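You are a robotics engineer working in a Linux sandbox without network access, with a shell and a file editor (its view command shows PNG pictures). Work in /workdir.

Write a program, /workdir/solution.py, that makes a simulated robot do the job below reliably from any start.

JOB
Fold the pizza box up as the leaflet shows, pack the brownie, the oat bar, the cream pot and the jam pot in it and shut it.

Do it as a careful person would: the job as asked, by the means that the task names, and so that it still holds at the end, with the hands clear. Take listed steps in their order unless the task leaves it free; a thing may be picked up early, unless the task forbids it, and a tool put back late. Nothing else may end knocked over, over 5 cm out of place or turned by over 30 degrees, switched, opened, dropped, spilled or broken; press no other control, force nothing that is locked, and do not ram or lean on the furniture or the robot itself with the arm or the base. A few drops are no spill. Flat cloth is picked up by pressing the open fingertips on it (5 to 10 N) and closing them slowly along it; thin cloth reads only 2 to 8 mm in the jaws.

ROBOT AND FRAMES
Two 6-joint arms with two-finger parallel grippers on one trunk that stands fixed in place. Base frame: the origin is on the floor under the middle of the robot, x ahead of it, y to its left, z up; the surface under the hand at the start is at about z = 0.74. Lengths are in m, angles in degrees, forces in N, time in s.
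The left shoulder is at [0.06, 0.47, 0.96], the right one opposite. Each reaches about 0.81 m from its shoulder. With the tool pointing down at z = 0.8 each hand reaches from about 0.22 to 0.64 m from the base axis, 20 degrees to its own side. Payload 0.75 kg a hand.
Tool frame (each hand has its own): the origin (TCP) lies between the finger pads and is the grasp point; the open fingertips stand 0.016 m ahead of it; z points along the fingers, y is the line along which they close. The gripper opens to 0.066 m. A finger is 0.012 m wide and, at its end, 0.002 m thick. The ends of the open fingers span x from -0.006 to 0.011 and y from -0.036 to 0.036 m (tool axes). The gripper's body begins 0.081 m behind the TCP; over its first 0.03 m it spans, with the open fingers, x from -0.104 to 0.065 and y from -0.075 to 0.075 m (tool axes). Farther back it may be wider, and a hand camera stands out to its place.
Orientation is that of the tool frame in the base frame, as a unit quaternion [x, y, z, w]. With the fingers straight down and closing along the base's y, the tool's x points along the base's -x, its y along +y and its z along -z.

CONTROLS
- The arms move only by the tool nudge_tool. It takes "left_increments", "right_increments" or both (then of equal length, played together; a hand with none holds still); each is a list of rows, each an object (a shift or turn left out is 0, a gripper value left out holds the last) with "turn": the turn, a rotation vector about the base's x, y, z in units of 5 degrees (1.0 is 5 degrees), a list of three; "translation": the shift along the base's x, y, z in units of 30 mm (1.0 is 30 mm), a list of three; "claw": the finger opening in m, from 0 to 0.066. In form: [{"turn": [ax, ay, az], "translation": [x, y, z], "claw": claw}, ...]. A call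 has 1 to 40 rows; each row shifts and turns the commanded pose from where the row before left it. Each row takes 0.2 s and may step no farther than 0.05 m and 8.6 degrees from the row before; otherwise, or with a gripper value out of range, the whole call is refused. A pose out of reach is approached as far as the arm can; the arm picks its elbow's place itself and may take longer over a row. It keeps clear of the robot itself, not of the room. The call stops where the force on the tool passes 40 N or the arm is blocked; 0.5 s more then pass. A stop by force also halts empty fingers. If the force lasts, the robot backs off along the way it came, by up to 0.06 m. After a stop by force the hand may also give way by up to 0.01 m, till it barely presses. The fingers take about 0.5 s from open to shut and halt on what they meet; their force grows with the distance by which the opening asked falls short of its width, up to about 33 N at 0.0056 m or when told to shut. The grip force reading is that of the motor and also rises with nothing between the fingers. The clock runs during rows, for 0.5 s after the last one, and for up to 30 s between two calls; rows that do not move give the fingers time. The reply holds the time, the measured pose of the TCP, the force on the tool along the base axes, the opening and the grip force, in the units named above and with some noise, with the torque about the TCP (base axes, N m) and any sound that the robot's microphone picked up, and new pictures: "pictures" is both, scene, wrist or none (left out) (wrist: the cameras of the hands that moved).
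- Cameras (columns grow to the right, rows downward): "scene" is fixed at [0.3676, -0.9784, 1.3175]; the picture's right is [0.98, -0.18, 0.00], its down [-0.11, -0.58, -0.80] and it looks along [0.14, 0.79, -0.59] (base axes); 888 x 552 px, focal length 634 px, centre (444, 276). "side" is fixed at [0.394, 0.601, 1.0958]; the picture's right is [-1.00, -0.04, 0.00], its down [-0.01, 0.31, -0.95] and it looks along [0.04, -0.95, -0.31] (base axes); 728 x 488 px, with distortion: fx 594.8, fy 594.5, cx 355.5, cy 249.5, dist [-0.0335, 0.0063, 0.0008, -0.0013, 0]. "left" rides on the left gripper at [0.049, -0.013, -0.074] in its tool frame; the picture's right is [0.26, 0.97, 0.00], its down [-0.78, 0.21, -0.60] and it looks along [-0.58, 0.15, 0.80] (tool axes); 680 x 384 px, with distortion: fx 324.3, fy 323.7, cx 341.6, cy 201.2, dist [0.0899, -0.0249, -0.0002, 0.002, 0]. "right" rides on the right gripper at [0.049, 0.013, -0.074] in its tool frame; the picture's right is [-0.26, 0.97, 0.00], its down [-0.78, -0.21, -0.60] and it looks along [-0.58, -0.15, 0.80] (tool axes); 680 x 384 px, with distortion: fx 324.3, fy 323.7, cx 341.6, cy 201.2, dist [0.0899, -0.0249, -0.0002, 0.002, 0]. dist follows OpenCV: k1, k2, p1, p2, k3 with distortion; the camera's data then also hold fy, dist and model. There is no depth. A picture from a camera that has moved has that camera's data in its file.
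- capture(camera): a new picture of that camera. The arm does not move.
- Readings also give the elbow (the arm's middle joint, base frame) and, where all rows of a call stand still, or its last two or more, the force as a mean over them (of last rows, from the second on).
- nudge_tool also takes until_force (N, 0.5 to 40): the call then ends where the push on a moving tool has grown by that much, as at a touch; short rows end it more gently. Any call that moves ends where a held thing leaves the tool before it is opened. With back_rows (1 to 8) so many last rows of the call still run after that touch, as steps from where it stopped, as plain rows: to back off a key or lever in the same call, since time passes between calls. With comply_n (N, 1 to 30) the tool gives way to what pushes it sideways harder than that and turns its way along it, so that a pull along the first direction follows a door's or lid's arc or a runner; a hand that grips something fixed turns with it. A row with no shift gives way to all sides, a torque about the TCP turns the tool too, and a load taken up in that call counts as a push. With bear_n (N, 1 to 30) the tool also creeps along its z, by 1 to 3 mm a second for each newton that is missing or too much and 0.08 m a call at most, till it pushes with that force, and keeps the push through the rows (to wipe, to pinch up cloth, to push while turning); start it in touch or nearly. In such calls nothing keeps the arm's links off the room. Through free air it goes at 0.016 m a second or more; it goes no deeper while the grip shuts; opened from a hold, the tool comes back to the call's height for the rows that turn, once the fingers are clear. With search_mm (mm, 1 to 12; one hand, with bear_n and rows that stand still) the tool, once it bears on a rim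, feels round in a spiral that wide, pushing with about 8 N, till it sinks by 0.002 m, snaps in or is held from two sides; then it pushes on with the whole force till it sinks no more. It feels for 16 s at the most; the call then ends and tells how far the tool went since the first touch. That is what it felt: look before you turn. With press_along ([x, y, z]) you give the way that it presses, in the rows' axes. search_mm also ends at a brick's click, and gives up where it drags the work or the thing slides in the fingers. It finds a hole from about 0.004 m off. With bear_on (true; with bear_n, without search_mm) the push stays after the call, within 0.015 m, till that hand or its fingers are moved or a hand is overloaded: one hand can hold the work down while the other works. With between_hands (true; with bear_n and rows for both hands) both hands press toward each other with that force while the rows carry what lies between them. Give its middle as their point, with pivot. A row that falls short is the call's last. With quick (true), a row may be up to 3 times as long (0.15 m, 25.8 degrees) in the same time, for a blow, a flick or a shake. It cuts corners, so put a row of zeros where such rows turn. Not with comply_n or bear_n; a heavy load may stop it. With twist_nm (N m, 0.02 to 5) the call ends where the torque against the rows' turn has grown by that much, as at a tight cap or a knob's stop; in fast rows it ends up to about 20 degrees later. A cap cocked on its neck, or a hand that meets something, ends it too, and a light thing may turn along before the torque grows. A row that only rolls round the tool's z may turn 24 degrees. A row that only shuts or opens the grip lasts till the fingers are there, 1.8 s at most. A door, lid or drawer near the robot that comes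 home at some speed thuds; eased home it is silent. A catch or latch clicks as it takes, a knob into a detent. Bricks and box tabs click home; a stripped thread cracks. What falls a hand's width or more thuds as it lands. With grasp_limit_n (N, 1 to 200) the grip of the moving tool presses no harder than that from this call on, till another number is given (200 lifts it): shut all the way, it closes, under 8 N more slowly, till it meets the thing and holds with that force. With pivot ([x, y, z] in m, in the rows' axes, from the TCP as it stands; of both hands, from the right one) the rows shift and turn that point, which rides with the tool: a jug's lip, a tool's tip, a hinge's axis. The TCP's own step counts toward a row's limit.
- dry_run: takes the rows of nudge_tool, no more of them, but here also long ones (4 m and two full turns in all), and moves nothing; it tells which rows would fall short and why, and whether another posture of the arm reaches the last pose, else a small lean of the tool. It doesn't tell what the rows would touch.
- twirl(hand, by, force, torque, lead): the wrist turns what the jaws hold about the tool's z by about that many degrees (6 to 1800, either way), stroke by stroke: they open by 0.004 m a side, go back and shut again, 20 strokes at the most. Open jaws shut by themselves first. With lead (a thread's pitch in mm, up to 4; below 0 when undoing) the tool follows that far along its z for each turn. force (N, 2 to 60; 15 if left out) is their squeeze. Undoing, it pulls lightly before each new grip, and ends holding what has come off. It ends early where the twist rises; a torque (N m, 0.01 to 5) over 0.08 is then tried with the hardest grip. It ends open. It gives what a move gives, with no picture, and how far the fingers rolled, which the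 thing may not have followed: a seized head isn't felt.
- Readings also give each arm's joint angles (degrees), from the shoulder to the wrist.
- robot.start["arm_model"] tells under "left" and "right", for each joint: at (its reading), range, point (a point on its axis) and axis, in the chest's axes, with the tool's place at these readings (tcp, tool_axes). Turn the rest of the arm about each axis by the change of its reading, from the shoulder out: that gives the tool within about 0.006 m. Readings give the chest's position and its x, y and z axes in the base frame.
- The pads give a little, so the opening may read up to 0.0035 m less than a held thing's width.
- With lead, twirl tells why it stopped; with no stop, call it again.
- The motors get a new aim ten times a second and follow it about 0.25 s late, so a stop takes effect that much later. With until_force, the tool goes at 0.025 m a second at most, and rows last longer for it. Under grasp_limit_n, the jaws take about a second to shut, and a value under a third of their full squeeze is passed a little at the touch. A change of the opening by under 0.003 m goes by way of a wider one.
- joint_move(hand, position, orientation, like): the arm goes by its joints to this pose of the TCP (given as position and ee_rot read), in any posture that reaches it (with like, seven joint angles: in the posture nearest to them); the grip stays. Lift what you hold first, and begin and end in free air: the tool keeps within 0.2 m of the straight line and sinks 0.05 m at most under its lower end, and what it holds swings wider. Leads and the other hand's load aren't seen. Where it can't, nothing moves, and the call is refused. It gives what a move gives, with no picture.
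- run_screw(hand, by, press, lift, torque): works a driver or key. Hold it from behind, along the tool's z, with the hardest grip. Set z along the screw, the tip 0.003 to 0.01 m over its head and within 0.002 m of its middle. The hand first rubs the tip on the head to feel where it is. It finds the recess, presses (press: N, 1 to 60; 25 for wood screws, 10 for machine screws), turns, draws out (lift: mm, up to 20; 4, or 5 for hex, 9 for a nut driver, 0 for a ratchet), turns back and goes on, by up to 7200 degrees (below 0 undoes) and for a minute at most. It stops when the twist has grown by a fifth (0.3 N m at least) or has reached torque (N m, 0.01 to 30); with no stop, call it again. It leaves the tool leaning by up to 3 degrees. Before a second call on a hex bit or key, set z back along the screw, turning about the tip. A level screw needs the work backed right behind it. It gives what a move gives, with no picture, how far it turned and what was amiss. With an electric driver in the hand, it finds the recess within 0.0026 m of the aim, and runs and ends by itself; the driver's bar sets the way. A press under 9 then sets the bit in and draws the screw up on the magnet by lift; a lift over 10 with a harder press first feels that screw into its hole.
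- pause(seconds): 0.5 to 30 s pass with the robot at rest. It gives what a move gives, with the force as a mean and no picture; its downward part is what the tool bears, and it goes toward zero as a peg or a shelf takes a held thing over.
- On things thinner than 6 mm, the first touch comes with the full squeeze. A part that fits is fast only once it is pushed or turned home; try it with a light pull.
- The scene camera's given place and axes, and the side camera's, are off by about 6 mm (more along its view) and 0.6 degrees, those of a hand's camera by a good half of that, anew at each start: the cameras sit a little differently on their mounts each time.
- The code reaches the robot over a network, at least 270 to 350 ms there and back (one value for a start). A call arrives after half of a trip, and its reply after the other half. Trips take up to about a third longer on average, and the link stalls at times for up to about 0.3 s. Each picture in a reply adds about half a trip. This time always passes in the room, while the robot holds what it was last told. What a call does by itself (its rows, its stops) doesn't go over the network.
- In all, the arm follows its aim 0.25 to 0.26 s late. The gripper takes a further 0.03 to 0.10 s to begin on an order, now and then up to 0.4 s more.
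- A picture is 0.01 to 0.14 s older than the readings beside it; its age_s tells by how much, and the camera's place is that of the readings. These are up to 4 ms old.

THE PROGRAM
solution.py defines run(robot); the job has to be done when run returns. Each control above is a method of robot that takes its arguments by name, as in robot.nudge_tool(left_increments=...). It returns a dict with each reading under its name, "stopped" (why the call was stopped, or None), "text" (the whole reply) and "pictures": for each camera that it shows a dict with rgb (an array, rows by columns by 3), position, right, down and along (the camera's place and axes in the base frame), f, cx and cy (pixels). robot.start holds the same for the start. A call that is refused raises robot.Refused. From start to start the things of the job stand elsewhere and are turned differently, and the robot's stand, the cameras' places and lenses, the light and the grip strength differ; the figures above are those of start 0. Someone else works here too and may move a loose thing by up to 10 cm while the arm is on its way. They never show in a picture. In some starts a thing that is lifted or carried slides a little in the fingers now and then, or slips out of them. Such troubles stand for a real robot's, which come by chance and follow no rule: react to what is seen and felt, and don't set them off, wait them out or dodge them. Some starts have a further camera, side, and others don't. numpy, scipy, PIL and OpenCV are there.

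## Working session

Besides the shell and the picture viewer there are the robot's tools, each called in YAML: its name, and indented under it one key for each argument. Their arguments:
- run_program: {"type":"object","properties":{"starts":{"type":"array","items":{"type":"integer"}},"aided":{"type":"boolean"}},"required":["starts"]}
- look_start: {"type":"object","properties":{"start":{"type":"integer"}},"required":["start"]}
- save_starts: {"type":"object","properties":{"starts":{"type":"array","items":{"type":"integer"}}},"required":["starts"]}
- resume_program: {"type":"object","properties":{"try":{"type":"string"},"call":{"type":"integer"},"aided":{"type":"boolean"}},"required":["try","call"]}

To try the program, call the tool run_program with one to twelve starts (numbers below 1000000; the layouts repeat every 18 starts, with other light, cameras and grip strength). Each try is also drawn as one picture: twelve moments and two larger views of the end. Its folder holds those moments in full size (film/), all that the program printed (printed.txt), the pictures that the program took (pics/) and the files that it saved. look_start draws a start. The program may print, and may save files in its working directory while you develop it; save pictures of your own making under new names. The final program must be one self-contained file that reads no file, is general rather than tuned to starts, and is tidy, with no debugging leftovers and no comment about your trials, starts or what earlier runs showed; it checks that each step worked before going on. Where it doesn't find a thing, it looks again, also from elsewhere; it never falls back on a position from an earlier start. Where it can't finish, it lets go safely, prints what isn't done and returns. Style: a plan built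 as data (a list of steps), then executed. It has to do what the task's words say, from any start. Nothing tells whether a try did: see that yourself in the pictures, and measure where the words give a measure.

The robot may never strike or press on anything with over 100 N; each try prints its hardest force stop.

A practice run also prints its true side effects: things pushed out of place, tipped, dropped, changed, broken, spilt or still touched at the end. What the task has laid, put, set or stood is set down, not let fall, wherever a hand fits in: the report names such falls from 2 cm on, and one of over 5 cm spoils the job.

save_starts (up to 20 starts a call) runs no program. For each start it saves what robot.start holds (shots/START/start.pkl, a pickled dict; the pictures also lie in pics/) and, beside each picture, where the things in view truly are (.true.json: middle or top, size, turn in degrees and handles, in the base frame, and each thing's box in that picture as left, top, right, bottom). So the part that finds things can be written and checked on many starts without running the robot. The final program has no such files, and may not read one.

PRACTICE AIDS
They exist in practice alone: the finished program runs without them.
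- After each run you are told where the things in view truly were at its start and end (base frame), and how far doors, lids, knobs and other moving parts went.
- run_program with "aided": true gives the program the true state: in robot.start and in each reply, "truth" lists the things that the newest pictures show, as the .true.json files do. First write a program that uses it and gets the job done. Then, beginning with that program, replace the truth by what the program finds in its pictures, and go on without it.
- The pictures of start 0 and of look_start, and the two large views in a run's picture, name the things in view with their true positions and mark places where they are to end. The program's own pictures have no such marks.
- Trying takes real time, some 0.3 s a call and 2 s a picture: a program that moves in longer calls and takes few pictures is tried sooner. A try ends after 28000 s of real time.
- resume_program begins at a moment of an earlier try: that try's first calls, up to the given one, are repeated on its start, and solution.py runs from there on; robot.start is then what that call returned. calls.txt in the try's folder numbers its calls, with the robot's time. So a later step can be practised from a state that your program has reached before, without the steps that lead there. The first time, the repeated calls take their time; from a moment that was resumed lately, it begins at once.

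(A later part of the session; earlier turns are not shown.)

```bash
cd /workdir/dev; cat src/m2_sight.py
```

```text
class Picture:
    """A camera's picture, with the lens and the place that the robot reports for it."""

    def __init__(self, camera, data, joints=None, opening=OPEN):
        self.camera, self.rgb, self.joints, self.opening = camera, np.asarray(data['rgb']), joints, opening
        self.focal = vec(data['f'], data.get('fy', data['f']))
        self.centre = vec(data['cx'], data['cy'])
        self.dist = np.array(data.get('dist', np.zeros(5)), float)
        axes = Rotation.from_matrix(np.array([data['right'], data['down'], data['along']]).T).as_matrix()
        self.reported = Pose(1000 * np.array(data['position']), axes)
        self.size = vec(*self.rgb.shape[1::-1])
        self.blue = cv2.GaussianBlur(self.rgb[:, :, 2].astype(np.float32), (0, 0), 0.7)
        self.bright = np.percentile(self.blue, 97)
        self.glow = cv2.dilate(np.max(self.rgb, 2), np.ones((7, 7)))
        self.clear = np.ones(self.blue.shape, np.uint8)
        self.gaps = None

    def project(self, points):
        """Pixels of points given in the camera's axes."""
        xy = np.clip(points[..., :2] / np.maximum(points[..., 2:], 1), -1.5, 1.5)
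        k1, k2, p1, p2, k3 = self.dist
        r = (xy * xy).sum(-1, keepdims=True)
        skew = 2 * xy * (xy @ [p2, p1])[..., None] + r * [p2, p1]
        return (xy * (1 + r * (k1 + r * (k2 + r * k3))) + skew) * self.focal + self.centre

    def rays(self, pixels):
        xy = (pixels - self.centre) / self.focal
        for _ in range(5):
            rays = np.concatenate([xy, np.ones_like(xy[..., :1])], -1)
            xy = xy + (pixels - self.project(rays * 10)) / self.focal
        return unit(np.concatenate([xy, np.ones_like(xy[..., :1])], -1))

    def shows(self, pixels):
        inside = ((pixels > 5) & (pixels < self.size - 6)).all(-1)
        u, v = np.moveaxis(np.clip(pixels, 0, self.size - 1).astype(int), -1, 0)
        return inside & (self.clear[v, u] > 0)

    def lit(self, pixels):
        """Whether there is anything bright near these pixels."""
        u, v = np.moveaxis(np.clip(pixels, 0, self.size - 1).astype(int), -1, 0)
        return self.glow[v, u] > 0.3 * self.bright

    def gap(self, pixels, normals, most):
        """How far each pixel is from a white-to-dark edge that faces the way of its normal, as a share of most."""
        if self.gaps is None:
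            level = np.log(self.blue + 0.08 * self.bright)
            gx, gy = (cv2.Sobel(level, cv2.CV_32F, *d) / 8 for d in ((1, 0), (0, 1)))
            ridge = cv2.Canny((gx * 2000).astype(np.int16), (gy * 2000).astype(np.int16), 130, 200, L2gradient=True) > 0
            ridge &= (cv2.dilate(self.blue, np.ones((5, 5))) > 0.42 * self.bright) & (self.clear > 0)
            facing = np.degrees(np.arctan2(-gy, -gx))
            self.gaps = np.array([cv2.distanceTransform(np.uint8(~(ridge & (np.abs(wrap(facing - 22.5 * k)) < 28))), cv2.DIST_L2, 3) for k in range(16)])
        k = np.round(np.degrees(np.arctan2(normals[..., 1], normals[..., 0])) / 22.5).astype(int) % 16
        u, v = np.moveaxis(np.clip(pixels + 0.5, 0, self.size - 1).astype(int), -1, 0)
        return np.where(self.shows(pixels), np.minimum(self.gaps[k, v, u] / most, 1), 0.7)

    def edges(self, pixels, normals, reach, level=None):
        """The offset along each normal to a white-to-dark edge; whether there is one; whether the spot is lit."""
        steps = np.arange(-reach - 2, reach + 2.1, 0.5)
        line = pixels[:, None] + steps[None, :, None] * normals[:, None]
        value = map_coordinates(self.blue if level is None else level, [line[..., 1], line[..., 0]], order=1, mode='nearest')
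        before, after = value[:, :-8], value[:, 8:]
        slope = value[:, 3:-5] - value[:, 5:-3]
        good = (np.minimum(after, value[:, 6:-2]) < 0.72 * before) & (before > 0.35 * self.bright)
        k = (slope * good * (1 - 0.3 * np.abs(steps[4:-4]) / reach)).argmax(1)
        rows = np.arange(len(k))
        found = good[rows, k] & (k > 0) & (k < slope.shape[1] - 1)
        k = np.clip(k, 1, slope.shape[1] - 2)
        a, b, c = (slope[rows, k + i] for i in (-1, 0, 1))
        offset = steps[k + 4] + 0.5 * np.clip(0.5 * (a - c) / np.minimum(a - 2 * b + c, -1e-6), -1, 1)
        return offset, found, value.max(1) > 0.35 * self.bright


def finger_edges():
    """Points on the outline of the open fingertips as a hand's camera sees them, in the fingertips' frame."""
    points, dark, along = [], [], []
    for s in (1, -1):
        high, low = vec(4.8, 32.7 * s, 0), vec(-4.8, 32.7 * s, 0)
        for a, b, inward in [(high, low, -Z), (low, low + vec(-4, s, -12), X), (high + vec(0.3, 1.2 * s, 0), high + vec(2.4, 7.5 * s, -12), -X)]:
            for share in np.linspace(0.2, 0.8, 6):
                points.append(a + share * (b - a))
                along.append(unit(b - a))
                dark.append(inward)
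    return np.array(points), np.array(along), np.array(dark)


FINGER_POINT, FINGER_ALONG, FINGER_DARK = finger_edges()
FINGER_HULL = np.array([(6.8, 31, 2), (-6.5, 31, 2), (6.8, 36, 2), (18, 35, -62), (-28, 35, -62), (14, 74, -62), (-28, 74, -62)])


class Sight:
    """What the pictures tell, as one Kalman filter: the box's place and fold angles, and the errors of the
    arms' readings and of the cameras' mounts. Each picture's card edges are matched with a model of the blank."""

    def __init__(self, chains):
        self.chains, self.index, spread = chains, {}, []
        parts = [('box', [150, 150, 2, 30]), ('folds', [0.01] * len(NAMES)), ('scene', [8] * 3 + [0.7] * 3), ('shake', [0.3] * 3 + [0.08] * 3)]
        for hand in chains:
            parts += [(hand, [3, 3, 5, 0.3, 0.3, 0.3]), (hand + ' foot', [4, 4, 4]),
                      (hand + ' joints', [0.8, 1, 1, 2, 2, 3.5]), (hand + ' sag', [0.001, 0.05, 0.05, 0.3, 0.3, 0.001])]
        for name, sigmas in parts:
            self.index[name] = np.arange(len(spread), len(spread) + len(sigmas))
            spread += sigmas
        self.x, self.P = np.zeros(len(spread)), np.diag(np.square(spread))
        self.x[self.index['box']] = 430, -220, 740, 180
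        for hand in chains:
            self.x[self.index[hand + ' sag']] = 0, 0.08, 0, -0.25, -0.35, 0

    def __getitem__(self, name):
        return self.x[self.index[name]]

    def fold_index(self, name):
        return self.index['folds'][NAMES.index(name)]

    @property
    def box(self):
        return Pose(self['box'][:3], turn(Z, self['box'][3]))

    @property
    def angles(self):
        return dict(zip(NAMES, self['folds']))

    def bend(self, hand, q):
        """How far the true joint angles lie from their readings."""
        return self[hand + ' joints'] + self[hand + ' sag'] * self.chains[hand].weight(q)

    def hand(self, hand, q):
        """Where the fingertips truly are at these joint readings."""
        return self.chains[hand].forward(q + self.bend(hand, q))[0] + self[hand + ' foot']

    def doubt(self, shift=0.0, spin=0.0, folds=None):
        """Allow for the box having moved, and for creases having changed by about so much: {panel: (angle, spread)}."""
        i = self.index['box']
        self.P[i, i] += np.square([shift, shift, 0, spin])
        for name, (angle, spread) in (folds or {}).items():
            i = self.fold_index(name)
            self.P[i, :] = self.P[:, i] = 0
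            self.x[i], self.P[i, i] = angle, spread ** 2

    def mount(self, picture):
        """A hand camera's pose in the fingertips' frame."""
        given = self.chains[picture.camera].forward(picture.joints)[0].inv() @ picture.reported
        return given @ Pose(self[picture.camera][:3], turn(self[picture.camera][3:], 1))

    def eye(self, picture):
        if picture.joints is None:
            pose = picture.reported @ Pose(self['scene'][:3], turn(self['scene'][3:], 1))
        else:
            pose = self.hand(picture.camera, picture.joints) @ self.mount(picture)
        return pose @ Pose(self['shake'][:3], turn(self['shake'][3:], 1))

    def mask_fingers(self, picture):
        if picture.joints is not None:
            for s in (1, -1):
                pixels = picture.project(self.mount(picture).inv()((FINGER_HULL + (picture.opening - OPEN) / 2 * Y) * [1, s, 1]))
                cv2.fillConvexPoly(picture.clear, cv2.convexHull(pixels.astype(np.int32)), 0)

    def outline(self, picture, among=None):
        """The model's white-to-dark edges in a picture: their numbers, places in the box frame, pixels, normals and brightness."""
        poses, eye = folded(self.angles), self.box.inv() @ self.eye(picture)
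        n = np.arange(len(EDGE_PANEL)) if among is None else np.flatnonzero(among[EDGE_PANEL])
        R, p = (np.array([getattr(poses[name], part) for name in NAMES])[EDGE_PANEL[n]] for part in 'Rp')
        points = np.einsum('nij,nj->ni', R, EDGE_POINT[n]) + p
        local = eye.inv()(points)
        pixels = picture.project(local)
        run = picture.project(eye.inv()(points + np.einsum('nij,nj->ni', R, EDGE_ALONG[n]))) - pixels
        keep = picture.shows(pixels) & (local[:, 2] > 20) & (np.linalg.norm(run, axis=1) > 0.25 * picture.focal[0] / local[:, 2])
        n, points, pixels, normals = n[keep], points[keep], pixels[keep], unit(run[keep])[:, ::-1] * [1, -1]
        probes = pixels[:, None] + vec(-1.7, -0.5, 0.5, 1.7)[:, None] * normals[:, None]
        bright, depth = (a.reshape(-1, 4) for a in cast(poses, eye.p, picture.rays(probes.reshape(-1, 2)) @ eye.R.T))
        white = bright > 0
        own = np.abs(depth[:, 1:3].min(1) - np.linalg.norm(points - eye.p, axis=1)) < 5
        keep = own & (white[:, 0] == white[:, 1]) & (white[:, 1] != white[:, 2]) & (white[:, 2] == white[:, 3])
        return n[keep], points[keep], pixels[keep], (normals * np.where(white[:, :1], 1, -1))[keep], bright[keep].max(1)

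    def slopes(self, picture, n, points):
        """How the pixels of these model points move with each entry of the state."""
        box, eye, poses = self.box, self.eye(picture), folded(self.angles)
        world, degree = box(points), np.radians(1)
        moves = np.zeros((len(points), len(self.x), 3))
        i = self.index['box']
        moves[:, i[:3]] = np.eye(3)
        moves[:, i[3]] = degree * np.cross(Z, world - box.p)
        for k, name in enumerate(NAMES[1:], 1):
            hinge = box @ poses[name]
            moves[:, self.fold_index(name)] = degree * OWNERS[EDGE_PANEL[n], k, None] * np.cross(hinge.R @ PANELS[name].axis, world - hinge(PANELS[name].crease))
        if picture.joints is not None:
            hand = picture.camera
            _, axes, joints = self.chains[hand].forward(picture.joints + self.bend(hand, picture.joints))
            moves[:, self.index[hand + ' foot']] = -np.eye(3)
            moves[:, self.index[hand + ' joints']] = -degree * np.cross(axes, world[:, None] - joints)
            moves[:, self.index[hand + ' sag']] = moves[:, self.index[hand + ' joints']] * self.chains[hand].weight(picture.joints)[:, None]
        return self.lens_slopes(picture, eye.inv()(world), moves @ eye.R, (picture.camera, 'shake'))

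    def lens_slopes(self, picture, local, moves, mounts):
        for name in mounts:
            moves[:, self.index[name][:3]] = -np.eye(3)
            moves[:, self.index[name][3:]] = -np.radians(1) * np.cross(np.eye(3), local[:, None])
        lens = np.stack([picture.project(local + 0.5 * d) - picture.project(local - 0.5 * d) for d in np.eye(3)], 1)
        return moves @ lens

    def correct(self, prior, slopes, offsets, weights):
        """One step of the iterated update; returns the covariance that goes with it."""
        info = np.linalg.inv(self.P) + slopes.T @ (weights[:, None] * slopes)
        self.x = prior + np.linalg.solve(info, slopes.T @ (weights * (offsets + slopes @ (self.x - prior))))
        return np.linalg.inv(info)

    def see_fingers(self, picture):
        """Place a hand's camera on its hand by where it shows the open fingertips."""
        prior, level = self.x.copy(), cv2.GaussianBlur(np.float32(picture.rgb.max(2)), (0, 0), 0.7)
        for reach in (20, 12, 6, 3, 2):
            back = self.mount(picture).inv()
            pixels = picture.project(back(FINGER_POINT))
            normals = unit(picture.project(back(FINGER_POINT + FINGER_ALONG)) - pixels)[:, ::-1] * [1, -1]
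            normals *= np.sign(((picture.project(back(FINGER_POINT + FINGER_DARK)) - pixels) * normals).sum(1))[:, None]
            offsets, found, _ = picture.edges(pixels, normals, reach, level)
            slopes = self.lens_slopes(picture, back(FINGER_POINT), np.zeros((len(pixels), len(self.x), 3)), (picture.camera,))
            after = self.correct(prior, np.einsum('ndk,nk->nd', slopes, normals), offsets, 0.3 * found / (1 + (3 * offsets / reach) ** 2))
        if found.mean() < 0.75 or np.median(np.abs(offsets)) > 0.8:
            self.x = prior
            return False
        self.P = after
        return True

    def search(self, picture, prior, among):
        """Move the state to where the model's edges lie best on the picture's, within what is in doubt."""
        n, points, pixels, normals, _ = self.outline(picture, among)
        if len(n) < 12:
            return
        some = np.linspace(0, len(n) - 1, min(len(n), 160)).astype(int)
        pixels, normals, root = pixels[some], normals[some], np.linalg.cholesky(self.P)
        slopes = np.einsum('ndk,de->nke', self.slopes(picture, n[some], points[some]), root)
        _, strength, modes = np.linalg.svd(slopes.reshape(-1, len(root)), full_matrices=False)
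        strength /= np.sqrt(len(some))
        modes = modes[strength > 1]
        if not len(modes):
            return
        slopes, random = slopes @ modes.T, np.random.default_rng(len(n))
        here = modes @ np.linalg.solve(root, self.x - prior)
        best = np.zeros((1, len(modes)))
        for spread in np.geomspace(1.3 * strength[0], 1, 7):
            trials = best[random.integers(len(best), size=900)] + random.normal(size=(900, len(modes))) * np.minimum(1, spread / strength[:len(modes)])
            trials = np.vstack([best, trials])
            cost = picture.gap(pixels + np.einsum('nke,te->tnk', slopes, trials), normals, 3 + 0.6 * spread).mean(1)
            best = trials[np.argsort(cost + 0.004 * ((trials + here) ** 2).sum(1))[:20]]
        self.x = self.x + root @ modes.T @ best[0]

    def update(self, picture, among=None, least=0.5):
        """Take in a picture. False, with nothing changed, if the model does not fit it."""
        i = self.index['shake']
        self.P[i, :] = self.P[:, i] = 0
        self.x[i], self.P[i, i] = 0, np.square([0.3] * 3 + [0.08] * 3)
        prior, self.shown = self.x.copy(), 0
        self.mask_fingers(picture)
        self.search(picture, prior, among)
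        for reach in (8, 5, 3, 2.5, 2.5):
            n, points, pixels, normals, bright = self.outline(picture, among)
            if len(n) < 12:
                self.x = prior
                return False
            offsets, found, lit = picture.edges(pixels, normals, reach)
            slopes = np.einsum('ndk,nk->nd', self.slopes(picture, n, points), normals)
            after = self.correct(prior, slopes, offsets, 0.2 * found / (1 + (3 * offsets / reach) ** 2))
        near = found & (np.abs(offsets) < 1.5)
        self.shown = bright @ lit
        self.match = bright @ near / max(self.shown, 1), near.sum()
        if bright @ near < max(12, least * self.shown):
            self.x = prior
            return False
        self.P = after
        return True

    def find_box(self, picture, span, spin, among=None):
        """Look for the box, folded as it is, anywhere within span and spin of where it was thought to be."""
        _, points, pixels, normals, _ = self.outline(picture, among)
        some = np.linspace(0, len(points) - 1, 100).astype(int)
        back, origin, places = self.eye(picture).inv(), self['box'], []
        shifts = np.mgrid[-span:span + 1:10, -span:span + 1:10, 0:1].reshape(3, -1).T + origin[:3]
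        for change in np.arange(-spin, spin + 1, 3):
            trial = picture.project(back(shifts[:, None] + points[some] @ turn(Z, origin[3] + change).T))
            cost = picture.gap(trial, normals[some] @ turn(Z, change)[:2, :2], 12).mean(1)
            places.append((cost.min(), *shifts[cost.argmin()], origin[3] + change))
        x, P, i = self.x, self.P, self.index['box'][[0, 1, 3]]
        for _, *place in sorted(places)[:4]:
            self.x, self.P = x.copy(), P.copy()
            self.x[self.index['box']] = place
            self.P[i, :] = self.P[:, i] = 0
            self.P[i, i] = np.square([12, 12, 3])
            if self.update(picture, among):
                return True
        self.x, self.P = x, P
        return False

    def scan(self, pictures, name, low, high, among):
        """Try a crease at all angles in a range; keep the one that the pictures bear out best."""
        i, angles, scores = self.fold_index(name), np.arange(low, high + 1, 2.0), []
        for self.x[i] in angles:
            score = 0
            for picture in pictures:
                n, _, pixels, normals, _ = self.outline(picture, among)
                near = picture.joints is not None
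                lit = picture.lit(pixels)
                score += (1 if near else 0.5) * (lit * (0.6 - picture.gap(pixels, normals, 7 if near else 3))).sum()
            scores.append(score)
        self.doubt(folds={name: (angles[np.argmax(scores)], 2.5)})
        self.scores = angles, np.array(scores)
        return max(scores)

    @staticmethod
    def moved(ranges):
        """For each panel, which of these creases move it."""
        return OWNERS[:, [name in ranges for name in NAMES]]

    def observe(self, pictures, ranges, shift):
        """Take in pictures after the box may have slid by about shift, and creases may have moved within ranges.
        False if one of them shows enough of the box's place and does not fit."""
        names, moved = [name for name in NAMES if name in ranges], self.moved(ranges)
        self.doubt(shift, shift / 4, {name: (np.clip(self.angles[name], *ranges[name]), 0.01) for name in names})
        found = [(self.update(picture, ~moved.any(1), 0.38 if names else 0.45), self.shown > 60) for picture in pictures]
        if not any(fits for fits, _ in found) or found[0] == (False, True):
            return False
        for k, name in enumerate(names):
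            self.scan(pictures, name, *ranges[name], moved[:, k] & ~moved[:, k + 1:].any(1))
        return not names or any([self.update(picture, least=0.45) for picture in pictures])
```

```bash
cd /workdir/dev; cat src/m3_arm.py src/m4_job.py
```

```text
FRICTION = vec(0.15, 0.75, 0.4, 0.1, 0.15, 0.15)
STIFFNESS = vec(2.2, 4.4, 4, 1.35, 2.5, 0.18)
# Rays of the right hand's camera in the tool's axes: its middle, and one that passes clear of the fingers.
AHEAD, ABOVE_TIPS = vec(-0.58, -0.15, 0.8), vec(-0.33, -0.09, 0.94)


def down(azimuth):
    """Fingers straight down, with the camera's side toward this azimuth."""
    return turn(Z, azimuth) @ np.diag([1.0, -1, -1])


class Arm:
    """Moves one hand's fingertips to true poses in the base frame, allowing for the joints' errors, friction and give."""

    def __init__(self, job, name):
        self.job, self.name, self.chain = job, name, job.sight.chains[name]
        self.slack = np.zeros(6)
        self.claw = 1000 * self.reading('gripper_width')
        self.anchor()

    def reading(self, name):
        return np.array(self.job.reply[f'{self.name}_{name}'])

    @property
    def q(self):
        tool = Pose(1000 * self.reading('position'), Rotation.from_quat(self.reading('ee_rot')).as_matrix())
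        return self.chain.inverse(tool @ Pose(TIP), self.reading('joint angles')[Chain.JOINTS])[0]

    @property
    def pose(self):
        return self.job.sight.hand(self.name, self.q)

    @property
    def width(self):
        return 1000 * float(self.reading('gripper_width'))

    def anchor(self):
        """Reckon the next move from where the hand has come to rest."""
        self.q_goal, self.goal, self.load = self.q, self.pose, np.zeros(6)
        self.aim = self.chain.forward(self.q_goal + FRICTION * self.slack)[0]

    def solve(self, pose, q=None):
        """The joint readings at which the fingertips have this pose, and how far they miss it."""
        sight, miss = self.job.sight, 0
        if q is None:
            way = pose.p - 200 * pose.R[:, 2] - self.chain.points[0]
            mirror = np.sign(self.chain.axes[0, 2])
            q = vec(mirror * np.degrees(np.arctan2(way[1], way[0])), 25, 80, 0, 70, 0)
            q[5] = mirror * rotvec(self.chain.forward(q)[0].R.T @ pose.R)[2]
        for _ in range(2):
            bend = sight.bend(self.name, q)
            q, miss = self.chain.inverse(pose + -sight[self.name + ' foot'], q + bend)
            q = q - bend
        return q, miss

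    def reaches(self, pose):
        """Whether the pose is in easy reach."""
        q, miss = self.solve(pose)
        return miss < 1 and q[2] > 36

    def easier(self, path):
        """Which of two ways round, 1 or -1, the wrist takes a path with less strain."""
        return min((1, -1), key=lambda side: max(abs(q[5]) + 100 * miss for q, miss in map(self.solve, path(side))))

    def facing(self, target, R, distance, ray=AHEAD):
        """A pose in reach from which the hand's camera has a point in view, along this ray."""
        pose = Pose(target - R @ ((distance * ray + vec(46, 13, -90)) * [1, 1 if self.name == 'right' else -1, 1]), R)
        for _ in range(15):
            if not self.reaches(pose):
                pose += 20 * unit((self.chain.points[0] - pose.p) * [1, 1, 0])
        return pose

    def rows_to(self, q, claw):
        """The rows that take the command on to these joint readings."""
        self.slack = np.clip(self.slack + (q - self.q_goal) / 0.12, -1, 1)
        if self.load[2] < -10:
            self.slack[1] = max(self.slack[1], 0.2)
        pose, axes, points = self.chain.forward(q)
        give = (np.cross(axes, pose.p - points) @ self.load[:3] + axes @ self.load[3:]) / 1000 / STIFFNESS
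        aim = self.chain.forward(q + FRICTION * self.slack + give)[0]
        shift, spin = aim(-TIP) - self.aim(-TIP), rotvec(aim.R @ self.aim.R.T)
        count = int(max(np.linalg.norm(shift) / 49, np.linalg.norm(spin) / 8.5)) + 1
        self.q_goal, self.aim = q, aim
        row = {'translation': (shift / count / 30).tolist(), 'turn': (spin / count / 5).tolist(), 'claw': float(np.clip(claw, 0, OPEN)) / 1000}
        return [row] * count

    def send(self, rows, free, **options):
        for first in range(0, len(rows), 40):
            reply = self.job.call('nudge_tool', **{self.name + '_increments': rows[first:first + 40]}, **options)
            if reply['stopped']:
                self.slack = np.zeros(6)
                break
        if free or reply['stopped']:
            self.anchor()
        return reply

    def move(self, *path, claw=None, step=30, spin=7, free=True, push=None, wait=0, **options):
        """Go straight from pose to pose; claw may list one opening for each. push is the force and the torque
        (N mm, about the fingertips) to put on what the fingers touch; in touch it lasts till another is given."""
        rows, stops, start = [], [], self.load
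        end = push if push is not None else np.zeros(6) if free else start
        for pose, self.claw in zip(path, np.broadcast_to(self.claw if claw is None else claw, len(path))):
            count = int(max(np.linalg.norm(pose.p - self.goal.p) / step, np.linalg.norm(rotvec(pose.R @ self.goal.R.T)) / spin)) + 1
            stops += [(self.goal.toward(pose, i / count), self.claw) for i in range(1, count + 1)]
            self.goal = pose
        stops += stops[-1:] * wait
        for i, (pose, opening) in enumerate(stops, 1):
            q, miss = self.solve(pose, self.q_goal)
            if miss > 6:
                raise Trouble(f'the {self.name} hand cannot reach {pose.p.round()}')
            self.load = start + (end - start) * min(1, i / min(3, len(stops)))
            rows += self.rows_to(q, opening)
        return self.send(rows, free, **options)

    def travel(self, pose, claw=None, height=850):
        """Go to a pose by the joints, through free air, with the fingertips at that height or higher on the way."""
        self.claw = self.claw if claw is None else claw
        q, miss = self.solve(pose)
        if miss > 2:
            raise Trouble(f'the {self.name} hand cannot reach {pose.p.round()}')
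        stops = [self.solve(self.goal + max(0, height - self.goal.p[2]) * Z, self.q_goal)[0], self.solve(pose + max(0, height - pose.p[2]) * Z, q)[0], q]
        rows, self.goal, self.load = [], pose, np.zeros(6)
        for stop in stops:
            start = self.q_goal
            count = int(np.max(np.abs(stop - start) / [5, 5, 5, 7, 7, 7.5]) + 0.9)
            for i in range(1, count + 1):
                rows += self.rows_to(start + (stop - start) * i / count, self.claw)
        return self.send(rows or self.rows_to(q, self.claw), True)

    def park(self):
        """Get out of the other hand's way and out of the pictures."""
        pose = Pose([330, 260, 980], down(160)) if self.name == 'left' else Pose([330, -430, 1010], down(190))
        if np.linalg.norm(self.goal.p - pose.p) > 30:
            self.travel(pose, claw=OPEN, height=900 if self.name == 'left' else 1000)

    def settle(self, pose, within=1.2, tries=3, **options):
        """Correct what the soft joints have left of a move."""
        for _ in range(tries):
            now = self.pose
            if np.linalg.norm(now.p - pose.p) < within and np.linalg.norm(rotvec(now.R @ pose.R.T)) < 0.6 * within:
                break
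            self.move(pose, wait=1, **options)


class Cell:
    """The robot, its arms and what it has seen."""

    def __init__(self, robot):
        self.robot, self.reply = robot, robot.start
        chest = Pose(1000 * np.array(self.reply['chest position']), np.array(self.reply['chest axes']).T)
        self.sight = Sight({hand: Chain(self.reply['arm_model'][hand], chest) for hand in ('right', 'left')})
        self.right, self.left = Arm(self, 'right'), Arm(self, 'left')

    def call(self, control, **arguments):
        reply = getattr(self.robot, control)(**arguments)
        self.reply = {**self.reply, **reply}
        return reply

    def picture(self, camera):
        data = self.call('capture', camera=camera)['pictures'][camera]
        if camera == 'scene':
            return Picture(camera, data)
        arm = getattr(self, camera)
        return Picture(camera, data, arm.q, arm.width)


class Job(Cell):
    """The robot at work on the box."""
    edge = station = None

    def look(self, ranges=None, shift=6):
        """See where the box lies, and how the creases named stand within their ranges."""
        sight, ranges = self.sight, ranges or {}
        cameras = ['scene', 'right'] if sight.angles['back wall'] < 15 else ['right']
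        for attempt in range(4):
            pictures = [self.picture(camera) for camera in cameras]
            if sight.observe(pictures, ranges, shift):
                return
            if sight.find_box(pictures[0], 130, 36, ~sight.moved(ranges).any(1)) and sight.observe(pictures, ranges, 3):
                return
            self.overlook(*[(0, 0), (60, -30), (-40, 30), (0, 0)][attempt])
        raise Trouble('the box cannot be made out')

    def overlook(self, along=0, azimuth=0):
        """Bring the right hand's camera over the box, high enough to clear a lid that stands up."""
        box = self.sight.box
        self.right.travel(self.right.facing(box([0, along, 0]), box.R @ down(azimuth), 350, ABOVE_TIPS), claw=OPEN, height=1000 * (self.sight.angles['back wall'] > 15))

    def hover(self, place, claw=OPEN):
        """Bring the right hand to a pose that goes with the box, and look; again if the box has been moved meanwhile."""
        for _ in range(3):
            pose = place()
            if np.linalg.norm(self.right.goal.p - pose.p) < 25 and np.linalg.norm(rotvec(self.right.goal.R @ pose.R.T)) < 8:
                return
            self.right.travel(pose, claw=claw)
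            self.look(shift=2)
        raise Trouble('the box does not stay in its place')


VIEWS = {'right': [((0, 40), 0, (0, 0), 280), ((0, -80), 70, (0, 20), 200), ((0, 200), -70, (20, 0), 210), ((0, 130), 20, (0, -35), 200)],
         'left': [((0, -60), -70, (0, 0), 360), ((0, -100), -120, (20, 0), 280), ((0, -100), -10, (25, 0), 260), ((0, -80), -60, (20, 15), 290)]}


def table_edge(sight, picture):
    """How far ahead the table's near edge lies: where its wood begins, to the right of the robot's middle."""
    xs, ys = np.meshgrid(np.arange(120, 420, 4), np.arange(-600, 100, 10))
    pixels = picture.project(sight.eye(picture).inv()(np.dstack([xs, ys, np.full(xs.shape, sight.box.p[2])])))
    u, v = np.moveaxis(np.clip(pixels, 0, picture.size - 1).astype(int), -1, 0)
    red, _, blue = np.moveaxis(cv2.blur(picture.rgb, (3, 3))[v, u].astype(float), -1, 0)
    wood = picture.shows(pixels) & (red > 1.45 * blue + 10) & (red > 0.3 * picture.bright)
    share = wood.mean(0)
    return xs[0, np.argmax(share > 0.35 * share.max())]


def survey(job):
    """Find the blank, and learn the right arm's errors from pictures of it taken in several postures."""
    sight, arm = job.sight, job.right
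    job.left.park()
    for spot in ([330, -420, 1020], [300, -150, 1050], [350, -600, 1000]):
        arm.travel(Pose(spot, down(180)))
        scene = job.picture('scene')
        if sight.find_box(scene, 190, 54):
            break
    else:
        raise Trouble('the blank is not to be seen')
    job.edge = table_edge(sight, scene)
    calibrate(job, job.right)


def calibrate(job, arm):
    """Learn an arm's errors from pictures of the blank taken in several postures."""
    sight = job.sight
    for target, azimuth, lean, distance in VIEWS[arm.name]:
        arm.travel(arm.facing(sight.box([*target, 0]), sight.box.R @ turn([*lean, 0], 1) @ down(azimuth), distance))
        picture = job.picture(arm.name)
        sight.see_fingers(picture)
        if not sight.update(picture):
            job.look(shift=20)
```

```bash
cd /workdir/dev; cat src/m5_fold.py
```

```text
FRONT = 'front wall', 'wall top', 'inner wall'
SIDES = 'right side', 'left side'
# For each flap: its length from the crease, where along the crease the hand takes it, and how far the hand may lean.
FLAPS = {'right side': (43.3, 0, 42), 'left side': (43.3, 0, 42), 'wall top': (47.7, 0, 42), 'front wall': (44.6, 0, 42),
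         'right lid wing': (35.8, 236, 39), 'left lid wing': (35.8, -236, 39), 'lid flap': (33.4, 0, 39)}


def wrench(force, lever, torque=0):
    return np.r_[force, np.cross(lever, force) + torque]


def in_steps(openings):
    """These openings, ending at the last one, with no change of under 3 mm."""
    steps = [openings[-1]]
    for opening in openings[-2::-1]:
        steps.append(opening if opening - steps[-1] > 3.2 else steps[-1])
    return steps[::-1]


class Section:
    """A cut across a crease, for the right hand to work in: u runs outward from the crease, v up from the table.
    The inner fingertip is the pin that holds the card down; the hand's lean is toward it."""

    def __init__(self, job, name):
        self.job, self.arm, self.name = job, job.right, name
        self.length, self.along, self.most = FLAPS[name]
        self.side = self.arm.easier(self.trial)

    def trial(self, side):
        self.side = side
        return [self.pose((-10, 4), lean, 50) for lean in (0, self.most)]

    @property
    def frame(self):
        panel = PANELS[self.name]
        R = np.array([panel.out, np.cross(Z, panel.out), Z]).T
        return self.job.sight.box @ Pose(panel.crease * [1, 1, 0] + self.along * R[:, 1], R)

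    def pose(self, pin, lean, opening):
        R = turn(-Y, lean)
        return self.frame @ Pose(vec(pin[0], 0, pin[1]) + R[:, 0] * opening / 2, R @ down(90 * self.side))

    def astride(self, angle, radius):
        """The pose with the fingers either side of the flap, reaching to that radius."""
        R = turn(-Y, angle - 90)
        return self.frame @ Pose(2.5 * Z + R[:, 2] * radius, R @ down(90 * self.side))

    def push(self, pose, at, press, inward=0, moment=0):
        frame = self.frame
        return wrench(frame.R @ vec(-inward, 0, -press), frame([at[0], 0, at[1]]) - pose.p, -moment * frame.R[:, 1])

    def tips(self):
        """Where the inner and the outer fingertip are."""
        now = self.frame.inv() @ self.arm.pose
        half = now.R[:, 1] * np.sign(now.R[0, 1]) * self.arm.width / 2
        return (now.p - half)[::2], (now.p + half)[::2]

    def outer_face(self, angle, radius):
        c, s = np.cos(np.radians(angle)), np.sin(np.radians(angle))
        return np.multiply.outer(radius, [c, s]) + CARD / 2 * vec(s, 1 - c)

    def opening(self, angle, inside, lean):
        """The opening at which the outer finger touches the flap."""
        c, s = np.cos(np.radians(lean)), np.sin(np.radians(lean))
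        points = self.outer_face(angle, np.linspace(0, self.length, 60)) - [-inside, CARD]
        depth = points @ [-s, c]
        return (points @ [c, s] - 0.087 * depth)[depth >= min(0, depth.max())].max()

    def descend(self, pose, wide=0):
        out = wide * self.frame.R[:, 0]
        self.arm.move(pose + 62 * Z + out, pose + 30 * Z + out, pose + 13 * Z, step=15)
        self.arm.settle(pose + 6 * Z, tries=2)
        self.arm.move(pose + 0.5 * Z, step=4, free=False)

    def bear(self, pin, lean, opening, press, inward=0, at=None, **options):
        pose = self.pose(pin, lean, opening)
        return self.arm.move(pose, push=self.push(pose, at or pin, press, inward), free=False, **options)


def prise(cut, inside):
    """Get the outer fingertip below the edge of a flap that lies flat: lift the edge a little by friction, let go,
    and use the gap that the crease leaves. Returns the pin's place and the lean with both fingertips down."""
    arm, pin = cut.arm, (-inside, CARD)
    cut.descend(cut.pose((-inside, 5), -4.3, OPEN))
    cut.bear((-inside, 5), -4.3, OPEN, 16, at=(OPEN - inside, 0), wait=2)
    table = cut.tips()[1][1]
    cut.bear(pin, -0.7, OPEN, 22, wait=1)
    card = cut.tips()[0][1]
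    pin, opening = (-inside, card), inside + cut.length - 2.5
    level = -np.degrees((card - table) / opening)
    cut.bear(pin, level, OPEN, 24, wait=2)
    cut.bear(pin, level, opening, 24, claw=opening - 14, wait=5, grasp_limit_n=8)
    opening = arm.width
    wide = min(OPEN, opening + 4)
    cut.bear(pin, level + 3.2 * cut.length / opening, opening, 24)
    cut.bear(pin, level + 3.2 * cut.length / opening, wide, 24, claw=wide, wait=2)
    cut.bear(pin, level, wide, 24, wait=1)
    return pin, level, opening


def bite(cut, inside, start, end):
    """Fold a flap from one angle to another with one hand: the pin holds the card, the outer finger takes
    the flap's edge, and the hand leans and shuts so as to follow it."""
    job, arm = cut.job, cut.arm
    most = min(cut.most, np.degrees(np.arcsin(min(1, 23 / inside))))
    press, inward = (24, 5) if start < 45 else (21, 3)
    if start < 3.5 and cut.name != 'front wall':
        pin, level, opening = prise(cut, inside)
    else:
        pin, level, opening = (-inside, 3.4), -2 if start < 12 else -0.5, cut.opening(start, inside, 0) - 1
        cut.descend(cut.pose(pin, level, OPEN), 9 if start < 12 and cut.name == 'front wall' else 0)
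        cut.bear(pin, level, OPEN, press, wait=2)
    if start < 25:
        cut.bear(pin, level, opening, press, inward, claw=opening - 13, wait=3, grasp_limit_n=11)
        if start < 12 and cut.name != 'front wall':
            inside = arm.width + 2 - cut.length
    angles = np.linspace(start, end, int((end - start) / 5) + 2)[1:]
    rising = np.minimum(most, level + 0.96 * cut.length / (cut.length + min(inside, 18)) * (angles - start))
    flat = [np.degrees(np.arctan2(*(cut.outer_face(angle, cut.length - 11) - pin)[::-1])) for angle in angles]
    leans = np.where(angles > 135, np.minimum(rising, flat), rising)
    openings = np.array([cut.opening(angle, inside, lean) - 1 for angle, lean in zip(angles, leans)])
    short = np.maximum(np.interp(rising, [8, 25], [7, 0.5 if start >= 12 else 7]), np.interp(angles, [90, 115, 150, 165], [0, 2.5, 2.5, 0]))
    claws = np.array(in_steps([arm.claw, *(openings - short)])[1:])
    for part, grip in ((rising <= 10, 10), ((rising > 10) & (rising <= 24), 7), ((rising > 24) & (rising < most), 4), (rising >= most, 7)):
        if part.any():
            path, lean = [cut.pose(pin, *stage) for stage in zip(leans[part], openings[part])], leans[part][-1]
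            reply = arm.move(*path, claw=claws[part], push=cut.push(path[-1], pin, press, inward, 100 + 3 * lean), free=False, grasp_limit_n=grip, wait=2 * part[-1])
            if reply['stopped']:
                break
    else:
        job.call('pause', seconds=8 if end > 100 else 2)
    if lean < most and end > 135:
        lean = most
        arm.move(cut.pose(pin, lean, arm.width), push=cut.push(arm.goal, pin, press), free=False, spin=4)
    wide = min(OPEN, max(arm.width + 12, cut.opening(0.62 * (end - 13.5), inside, lean) + 8))
    openings = np.linspace(arm.width, wide, max(2, int((wide - arm.width) / 5)) + 1)[1:]
    path = [arm.goal] * 3 + [cut.pose(pin, lean, opening) for opening in openings]
    arm.move(*path, claw=[arm.claw] * 3 + [*openings], push=cut.push(arm.goal, pin, 13), free=False, grasp_limit_n=5)
    arm.move(arm.goal, arm.goal + 3 * Z, arm.goal + 45 * turn(-cut.frame.R[:, 1], lean / 2) @ Z, cut.pose((-25, 85), 0, OPEN), claw=[wide] * 3 + [OPEN], grasp_limit_n=200)


def fold(job, name, least, most):
    """Fold a flap, over to most at the farthest, till it stays at least so far up by itself."""
    for _ in range(8):
        if job.sight.angles[name] >= least:
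            return
        keep_station(job)
        cut = Section(job, name)
        job.hover(lambda: cut.pose((-25, 85), 0, OPEN))
        start = max(0, job.sight.angles[name])
        u, v = cut.outer_face(start, cut.length)
        inside = 4.5 if name == 'front wall' and start < 12 else min(22 if start < 12 else 46, 60.5 - u + 0.087 * v)
        rolled = start + 42 * (1 + min(inside, 18) / cut.length) + 4
        bite(cut, inside, start, min(most, rolled if rolled < 80 else 130 if inside < 30 else 180))
        ranges = {name: (-2, 110)}
        if 'side' in name:
            ranges.update({ear: (-34, 4) for ear in NAMES if PANELS[ear].parent == name})
        if name == 'wall top':
            job.sight.doubt(folds={'inner wall': (7 * (start > 12), 3)})
        if name == 'front wall':
            ranges.update({side: (68, 94) for side in SIDES})
        job.look(ranges, 10)
    raise Trouble(f'the {name} does not stay up')


def swing_ear(job, name, start, end):
    """Turn an ear about its upright crease: the pin stands where the ear is to go, and the outer finger brings it there."""
    sight, arm = job.sight, job.right
    inward, back = -X * (1 if 'right' in name else -1), Y * (1 if 'front' in name else -1)
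    hinge = -86.5 * inward - 88 * back
    top = hinge - 40 * np.cos(np.radians(sight.angles[PANELS[name].parent])) * inward

    def way(angle):
        return np.sin(np.radians(angle)) * inward - np.cos(np.radians(angle)) * back

    tilt, radius, beyond = (30, 42, 7) if end > 135 else (0, 36, 10)
    pin = hinge + radius * way(end + beyond) + (4 + tilt / 15) * Z
    angles, grips = np.linspace(start, end, 15), []
    for angle in angles:
        face = way(angle - 90)
        touch = top + (hinge - top) * min(1, max(0, (angle - 70) / 67)) + (radius - 6 + 6 * max(0, angle) / end) * way(angle) + 1.5 * face + pin * Z
        touch = touch + face * (12 - tilt / 5) * abs(np.cross(unit(touch - pin), face)[2]) * min(1, (end - angle) / 30)
        span = np.linalg.norm(touch - pin)
        grips.append((unit(touch - pin), np.clip(span - 3.5 * min(1, span / 20), 3, OPEN)))
    ways, claws = [grip[0] for grip in grips], np.array(in_steps([grip[1] for grip in grips]))
    first = unit(ways[0] + 0.25 * (claws[0] > 50 and not tilt) * way(start - 90))

    def pose(line, opening, side):
        R = turn(np.cross(line, Z), 4) @ turn(line, tilt * np.cross(back, inward)[2])
        return sight.box @ Pose(pin + R @ line * opening / 2, R @ down(np.degrees(np.arctan2(line[1], line[0])) + 90 * side))

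    def press(at):
        return wrench(-12 * Z, sight.box(pin) - at.p)

    side = arm.easier(lambda s: [pose(ways[i], claws[i], s) for i in (0, 7, 14)])
    job.hover(lambda: pose(first, OPEN, side) + 75 * Z)
    landing = pose(first, OPEN, side)
    arm.move(landing + 60 * Z, landing + 13 * Z, step=15)
    arm.settle(landing + 6 * Z, tries=2)
    arm.move(landing + 0.5 * Z, step=4, free=False)
    arm.move(landing, wait=2, push=press(landing), free=False)
    path = [pose(line, opening, side) for line, opening in zip(ways, claws)]
    arm.move(*path, claw=claws, push=press(path[-1]), free=False, wait=1, spin=5)
    job.call('pause', seconds=6 if end > 100 else 1)
    last = max(1, np.sum(angles < 0.62 * end - 12) - 1)
    arm.move(*path[last:-1][::-1], claw=claws[last:-1][::-1], push=press(path[last]), free=False, wait=1)
    arm.move(arm.goal + 3 * Z, push=np.zeros(6), free=False)
    arm.move(arm.goal + 65 * Z, arm.goal + 75 * Z, claw=[arm.claw, OPEN], step=15)


def fold_ear(job, name, least, most):
    """Turn an ear in, over to most at the farthest, till it stays at least so far in by itself."""
    wall = PANELS[name].parent
    for _ in range(5):
        start = job.sight.angles[name]
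        if start >= least:
            return
        keep_station(job)
        end = 78 if start < 12 else 130 if start < 62 else most
        swing_ear(job, name, min(start, -22) if start < 12 else start - 6, end)
        job.look({wall: job.sight.angles[wall] + vec(-14, 6), name: (start - 6, 0.62 * end + 10)})
    raise Trouble(f'the {name} does not stay in')


def set_station(job, x, y, yaw, within=28):
    """Choose where the box is to lie for the next creases to be in good reach; x counts from the table's edge."""
    job.station = vec(max(job.edge + x, 400), y, yaw, within)
    keep_station(job)


def keep_station(job):
    """Slide the box by its right side to its station, if it has strayed."""
    sight, arm = job.sight, job.right
    if job.station is None:
        return
    target = Pose([*job.station[:2], sight.box.p[2]], turn(Z, job.station[2]))
    for _ in range(4):
        if np.linalg.norm(target.p[:2] - sight.box.p[:2]) < job.station[3] and abs(wrap(sight['box'][3] - job.station[2])) < job.station[3] / 3.5:
            return
        cut = Section(job, 'right side')
        job.hover(lambda: cut.astride(90, 95))
        hold = cut.astride(sight.angles['right side'], 25)
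        arm.move(hold + 40 * Z, hold, claw=30, step=10)
        arm.settle(hold)
        arm.move(arm.goal, claw=0, wait=3, free=False)
        arm.move(target @ sight.box.inv() @ hold, step=8, spin=3, free=False, wait=2)
        arm.move(arm.goal, claw=30, wait=3, free=False)
        sight.x[sight.index['box'][[0, 1, 3]]] = job.station[:3]
        arm.move(arm.goal + 40 * Z, cut.astride(90, 95), claw=[30, OPEN])
        job.look({'right side': sight.angles['right side'] + vec(-8, 8)}, 12)
    raise Trouble('the box does not slide along')


def straighten(job, name):
    """Set a side wall upright again after its ears have pushed it out."""
    sight, arm = job.sight, job.right
    if sight.angles[name] >= 85:
        return
    cut = Section(job, name)
    job.hover(lambda: cut.astride(90, 95))
    hold = cut.astride(sight.angles[name], 25)
    arm.move(hold + 40 * Z, hold, claw=30, step=10)
    arm.move(arm.goal, claw=0, wait=3, free=False)
    arm.move(cut.astride(96, 24), spin=3, free=False, wait=3)
    arm.move(cut.astride(89, 25), cut.astride(89, 25), claw=[0, 30], spin=3, wait=3, free=False)
    arm.move(arm.goal + 40 * Z, cut.astride(90, 95), claw=[30, OPEN])
    job.look({name: (74, 96)})



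def polar(angle):
    return vec(np.cos(np.radians(angle)), np.sin(np.radians(angle)))


def on_hook(wall, top, inner, radius):
    """A point on the inner wall's outer face, in the front wall's section."""
    return vec(0, CARD / 2) + 43.1 * polar(wall) + 7 * polar(wall + top) + radius * polar(wall + top + inner) + CARD / 2 * polar(wall + top + inner - 90)


def roll_in(job):
    """Bring the inner wall over the ears and down with one finger, while the other stands behind the front wall;
    pinch the two walls together and press the tabs home."""
    arm, cut, opening = job.right, Section(job, 'front wall'), 54
    wall, top, inner = (job.sight.angles[name] for name in FRONT)

    def behind(angles, clear=0):
        way = sum(angles)
        lean = np.interp(way, [150, 190], [30, 0])
        return cut.pose(on_hook(*angles, 40.7) - 9 * polar(max(way, 150)) + 2 * polar(lean) + clear * polar(60), lean, opening)

    start = wall, top, inner
    job.hover(lambda: behind(start, 30), claw=opening)
    arm.move(behind(start, 30), behind(start, 8), step=12, claw=opening)
    arm.settle(behind(start, 4))
    for angles in [(wall + 1, top + 12, 9), (62, top + 16, 10), (70, top + 21, 11), (80, 77, 13), (88, 82, 15), (93, 80, 16)]:
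        arm.move(behind(angles), step=4, wait=1)
    for inner, gap in [(22, 8), (35, 3), (47, 1)]:
        tip = on_hook(90, 96, inner, 34) - [2, 0]
        opening = gap - 0.5 - tip[0]
        for _ in range(3):
            if not arm.move(cut.pose(tip, 0, opening), claw=opening, step=3, wait=1)['stopped'] and cut.tips()[0][1] < tip[1] + 2.5:
                break
    heard = ''
    for opening, height, lean, free in [(31, 5.5, 0, True), (26, 5.5, -2, False), (21, 5.5, -4, False), (17, 5.5, -4, False), (13, 5.5, -4, False), (13, 13, 0, False), (8, 13, 0, False)]:
        for _ in range(3):
            reply = arm.move(cut.pose((1.5 - opening, height), lean, opening), claw=opening - 2 * (not free), step=3, wait=2, free=free)
            heard += reply['text']
            if not reply['stopped']:
                break
    for press, lean in ((14, 0), (22, 0), (26, 0), (22, 8)):
        if heard.count('click') >= 2:
            break
        heard += cut.bear((-7.4, 11), lean, 8.5, press, wait=3)['text']
    heard += cut.bear((-7.4, 11), 0, 8.5, 0, wait=3)['text']
    arm.move(arm.goal, claw=20 if 'click' in heard else 56, wait=3, free=False)
    arm.move(arm.goal + 60 * Z, cut.pose((-25, 85), 0, OPEN), claw=[arm.claw, OPEN], step=12)
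    if 'click' not in heard:
        raise Trouble('the tabs have not clicked home')
    job.sight.doubt(folds={'front wall': (89.5, 0.5), 'wall top': (81, 1), 'inner wall': (99, 1), 'right front ear': (89.5, 0.5), 'left front ear': (89.5, 0.5)})
    job.look({side: (84, 94) for side in SIDES})
```

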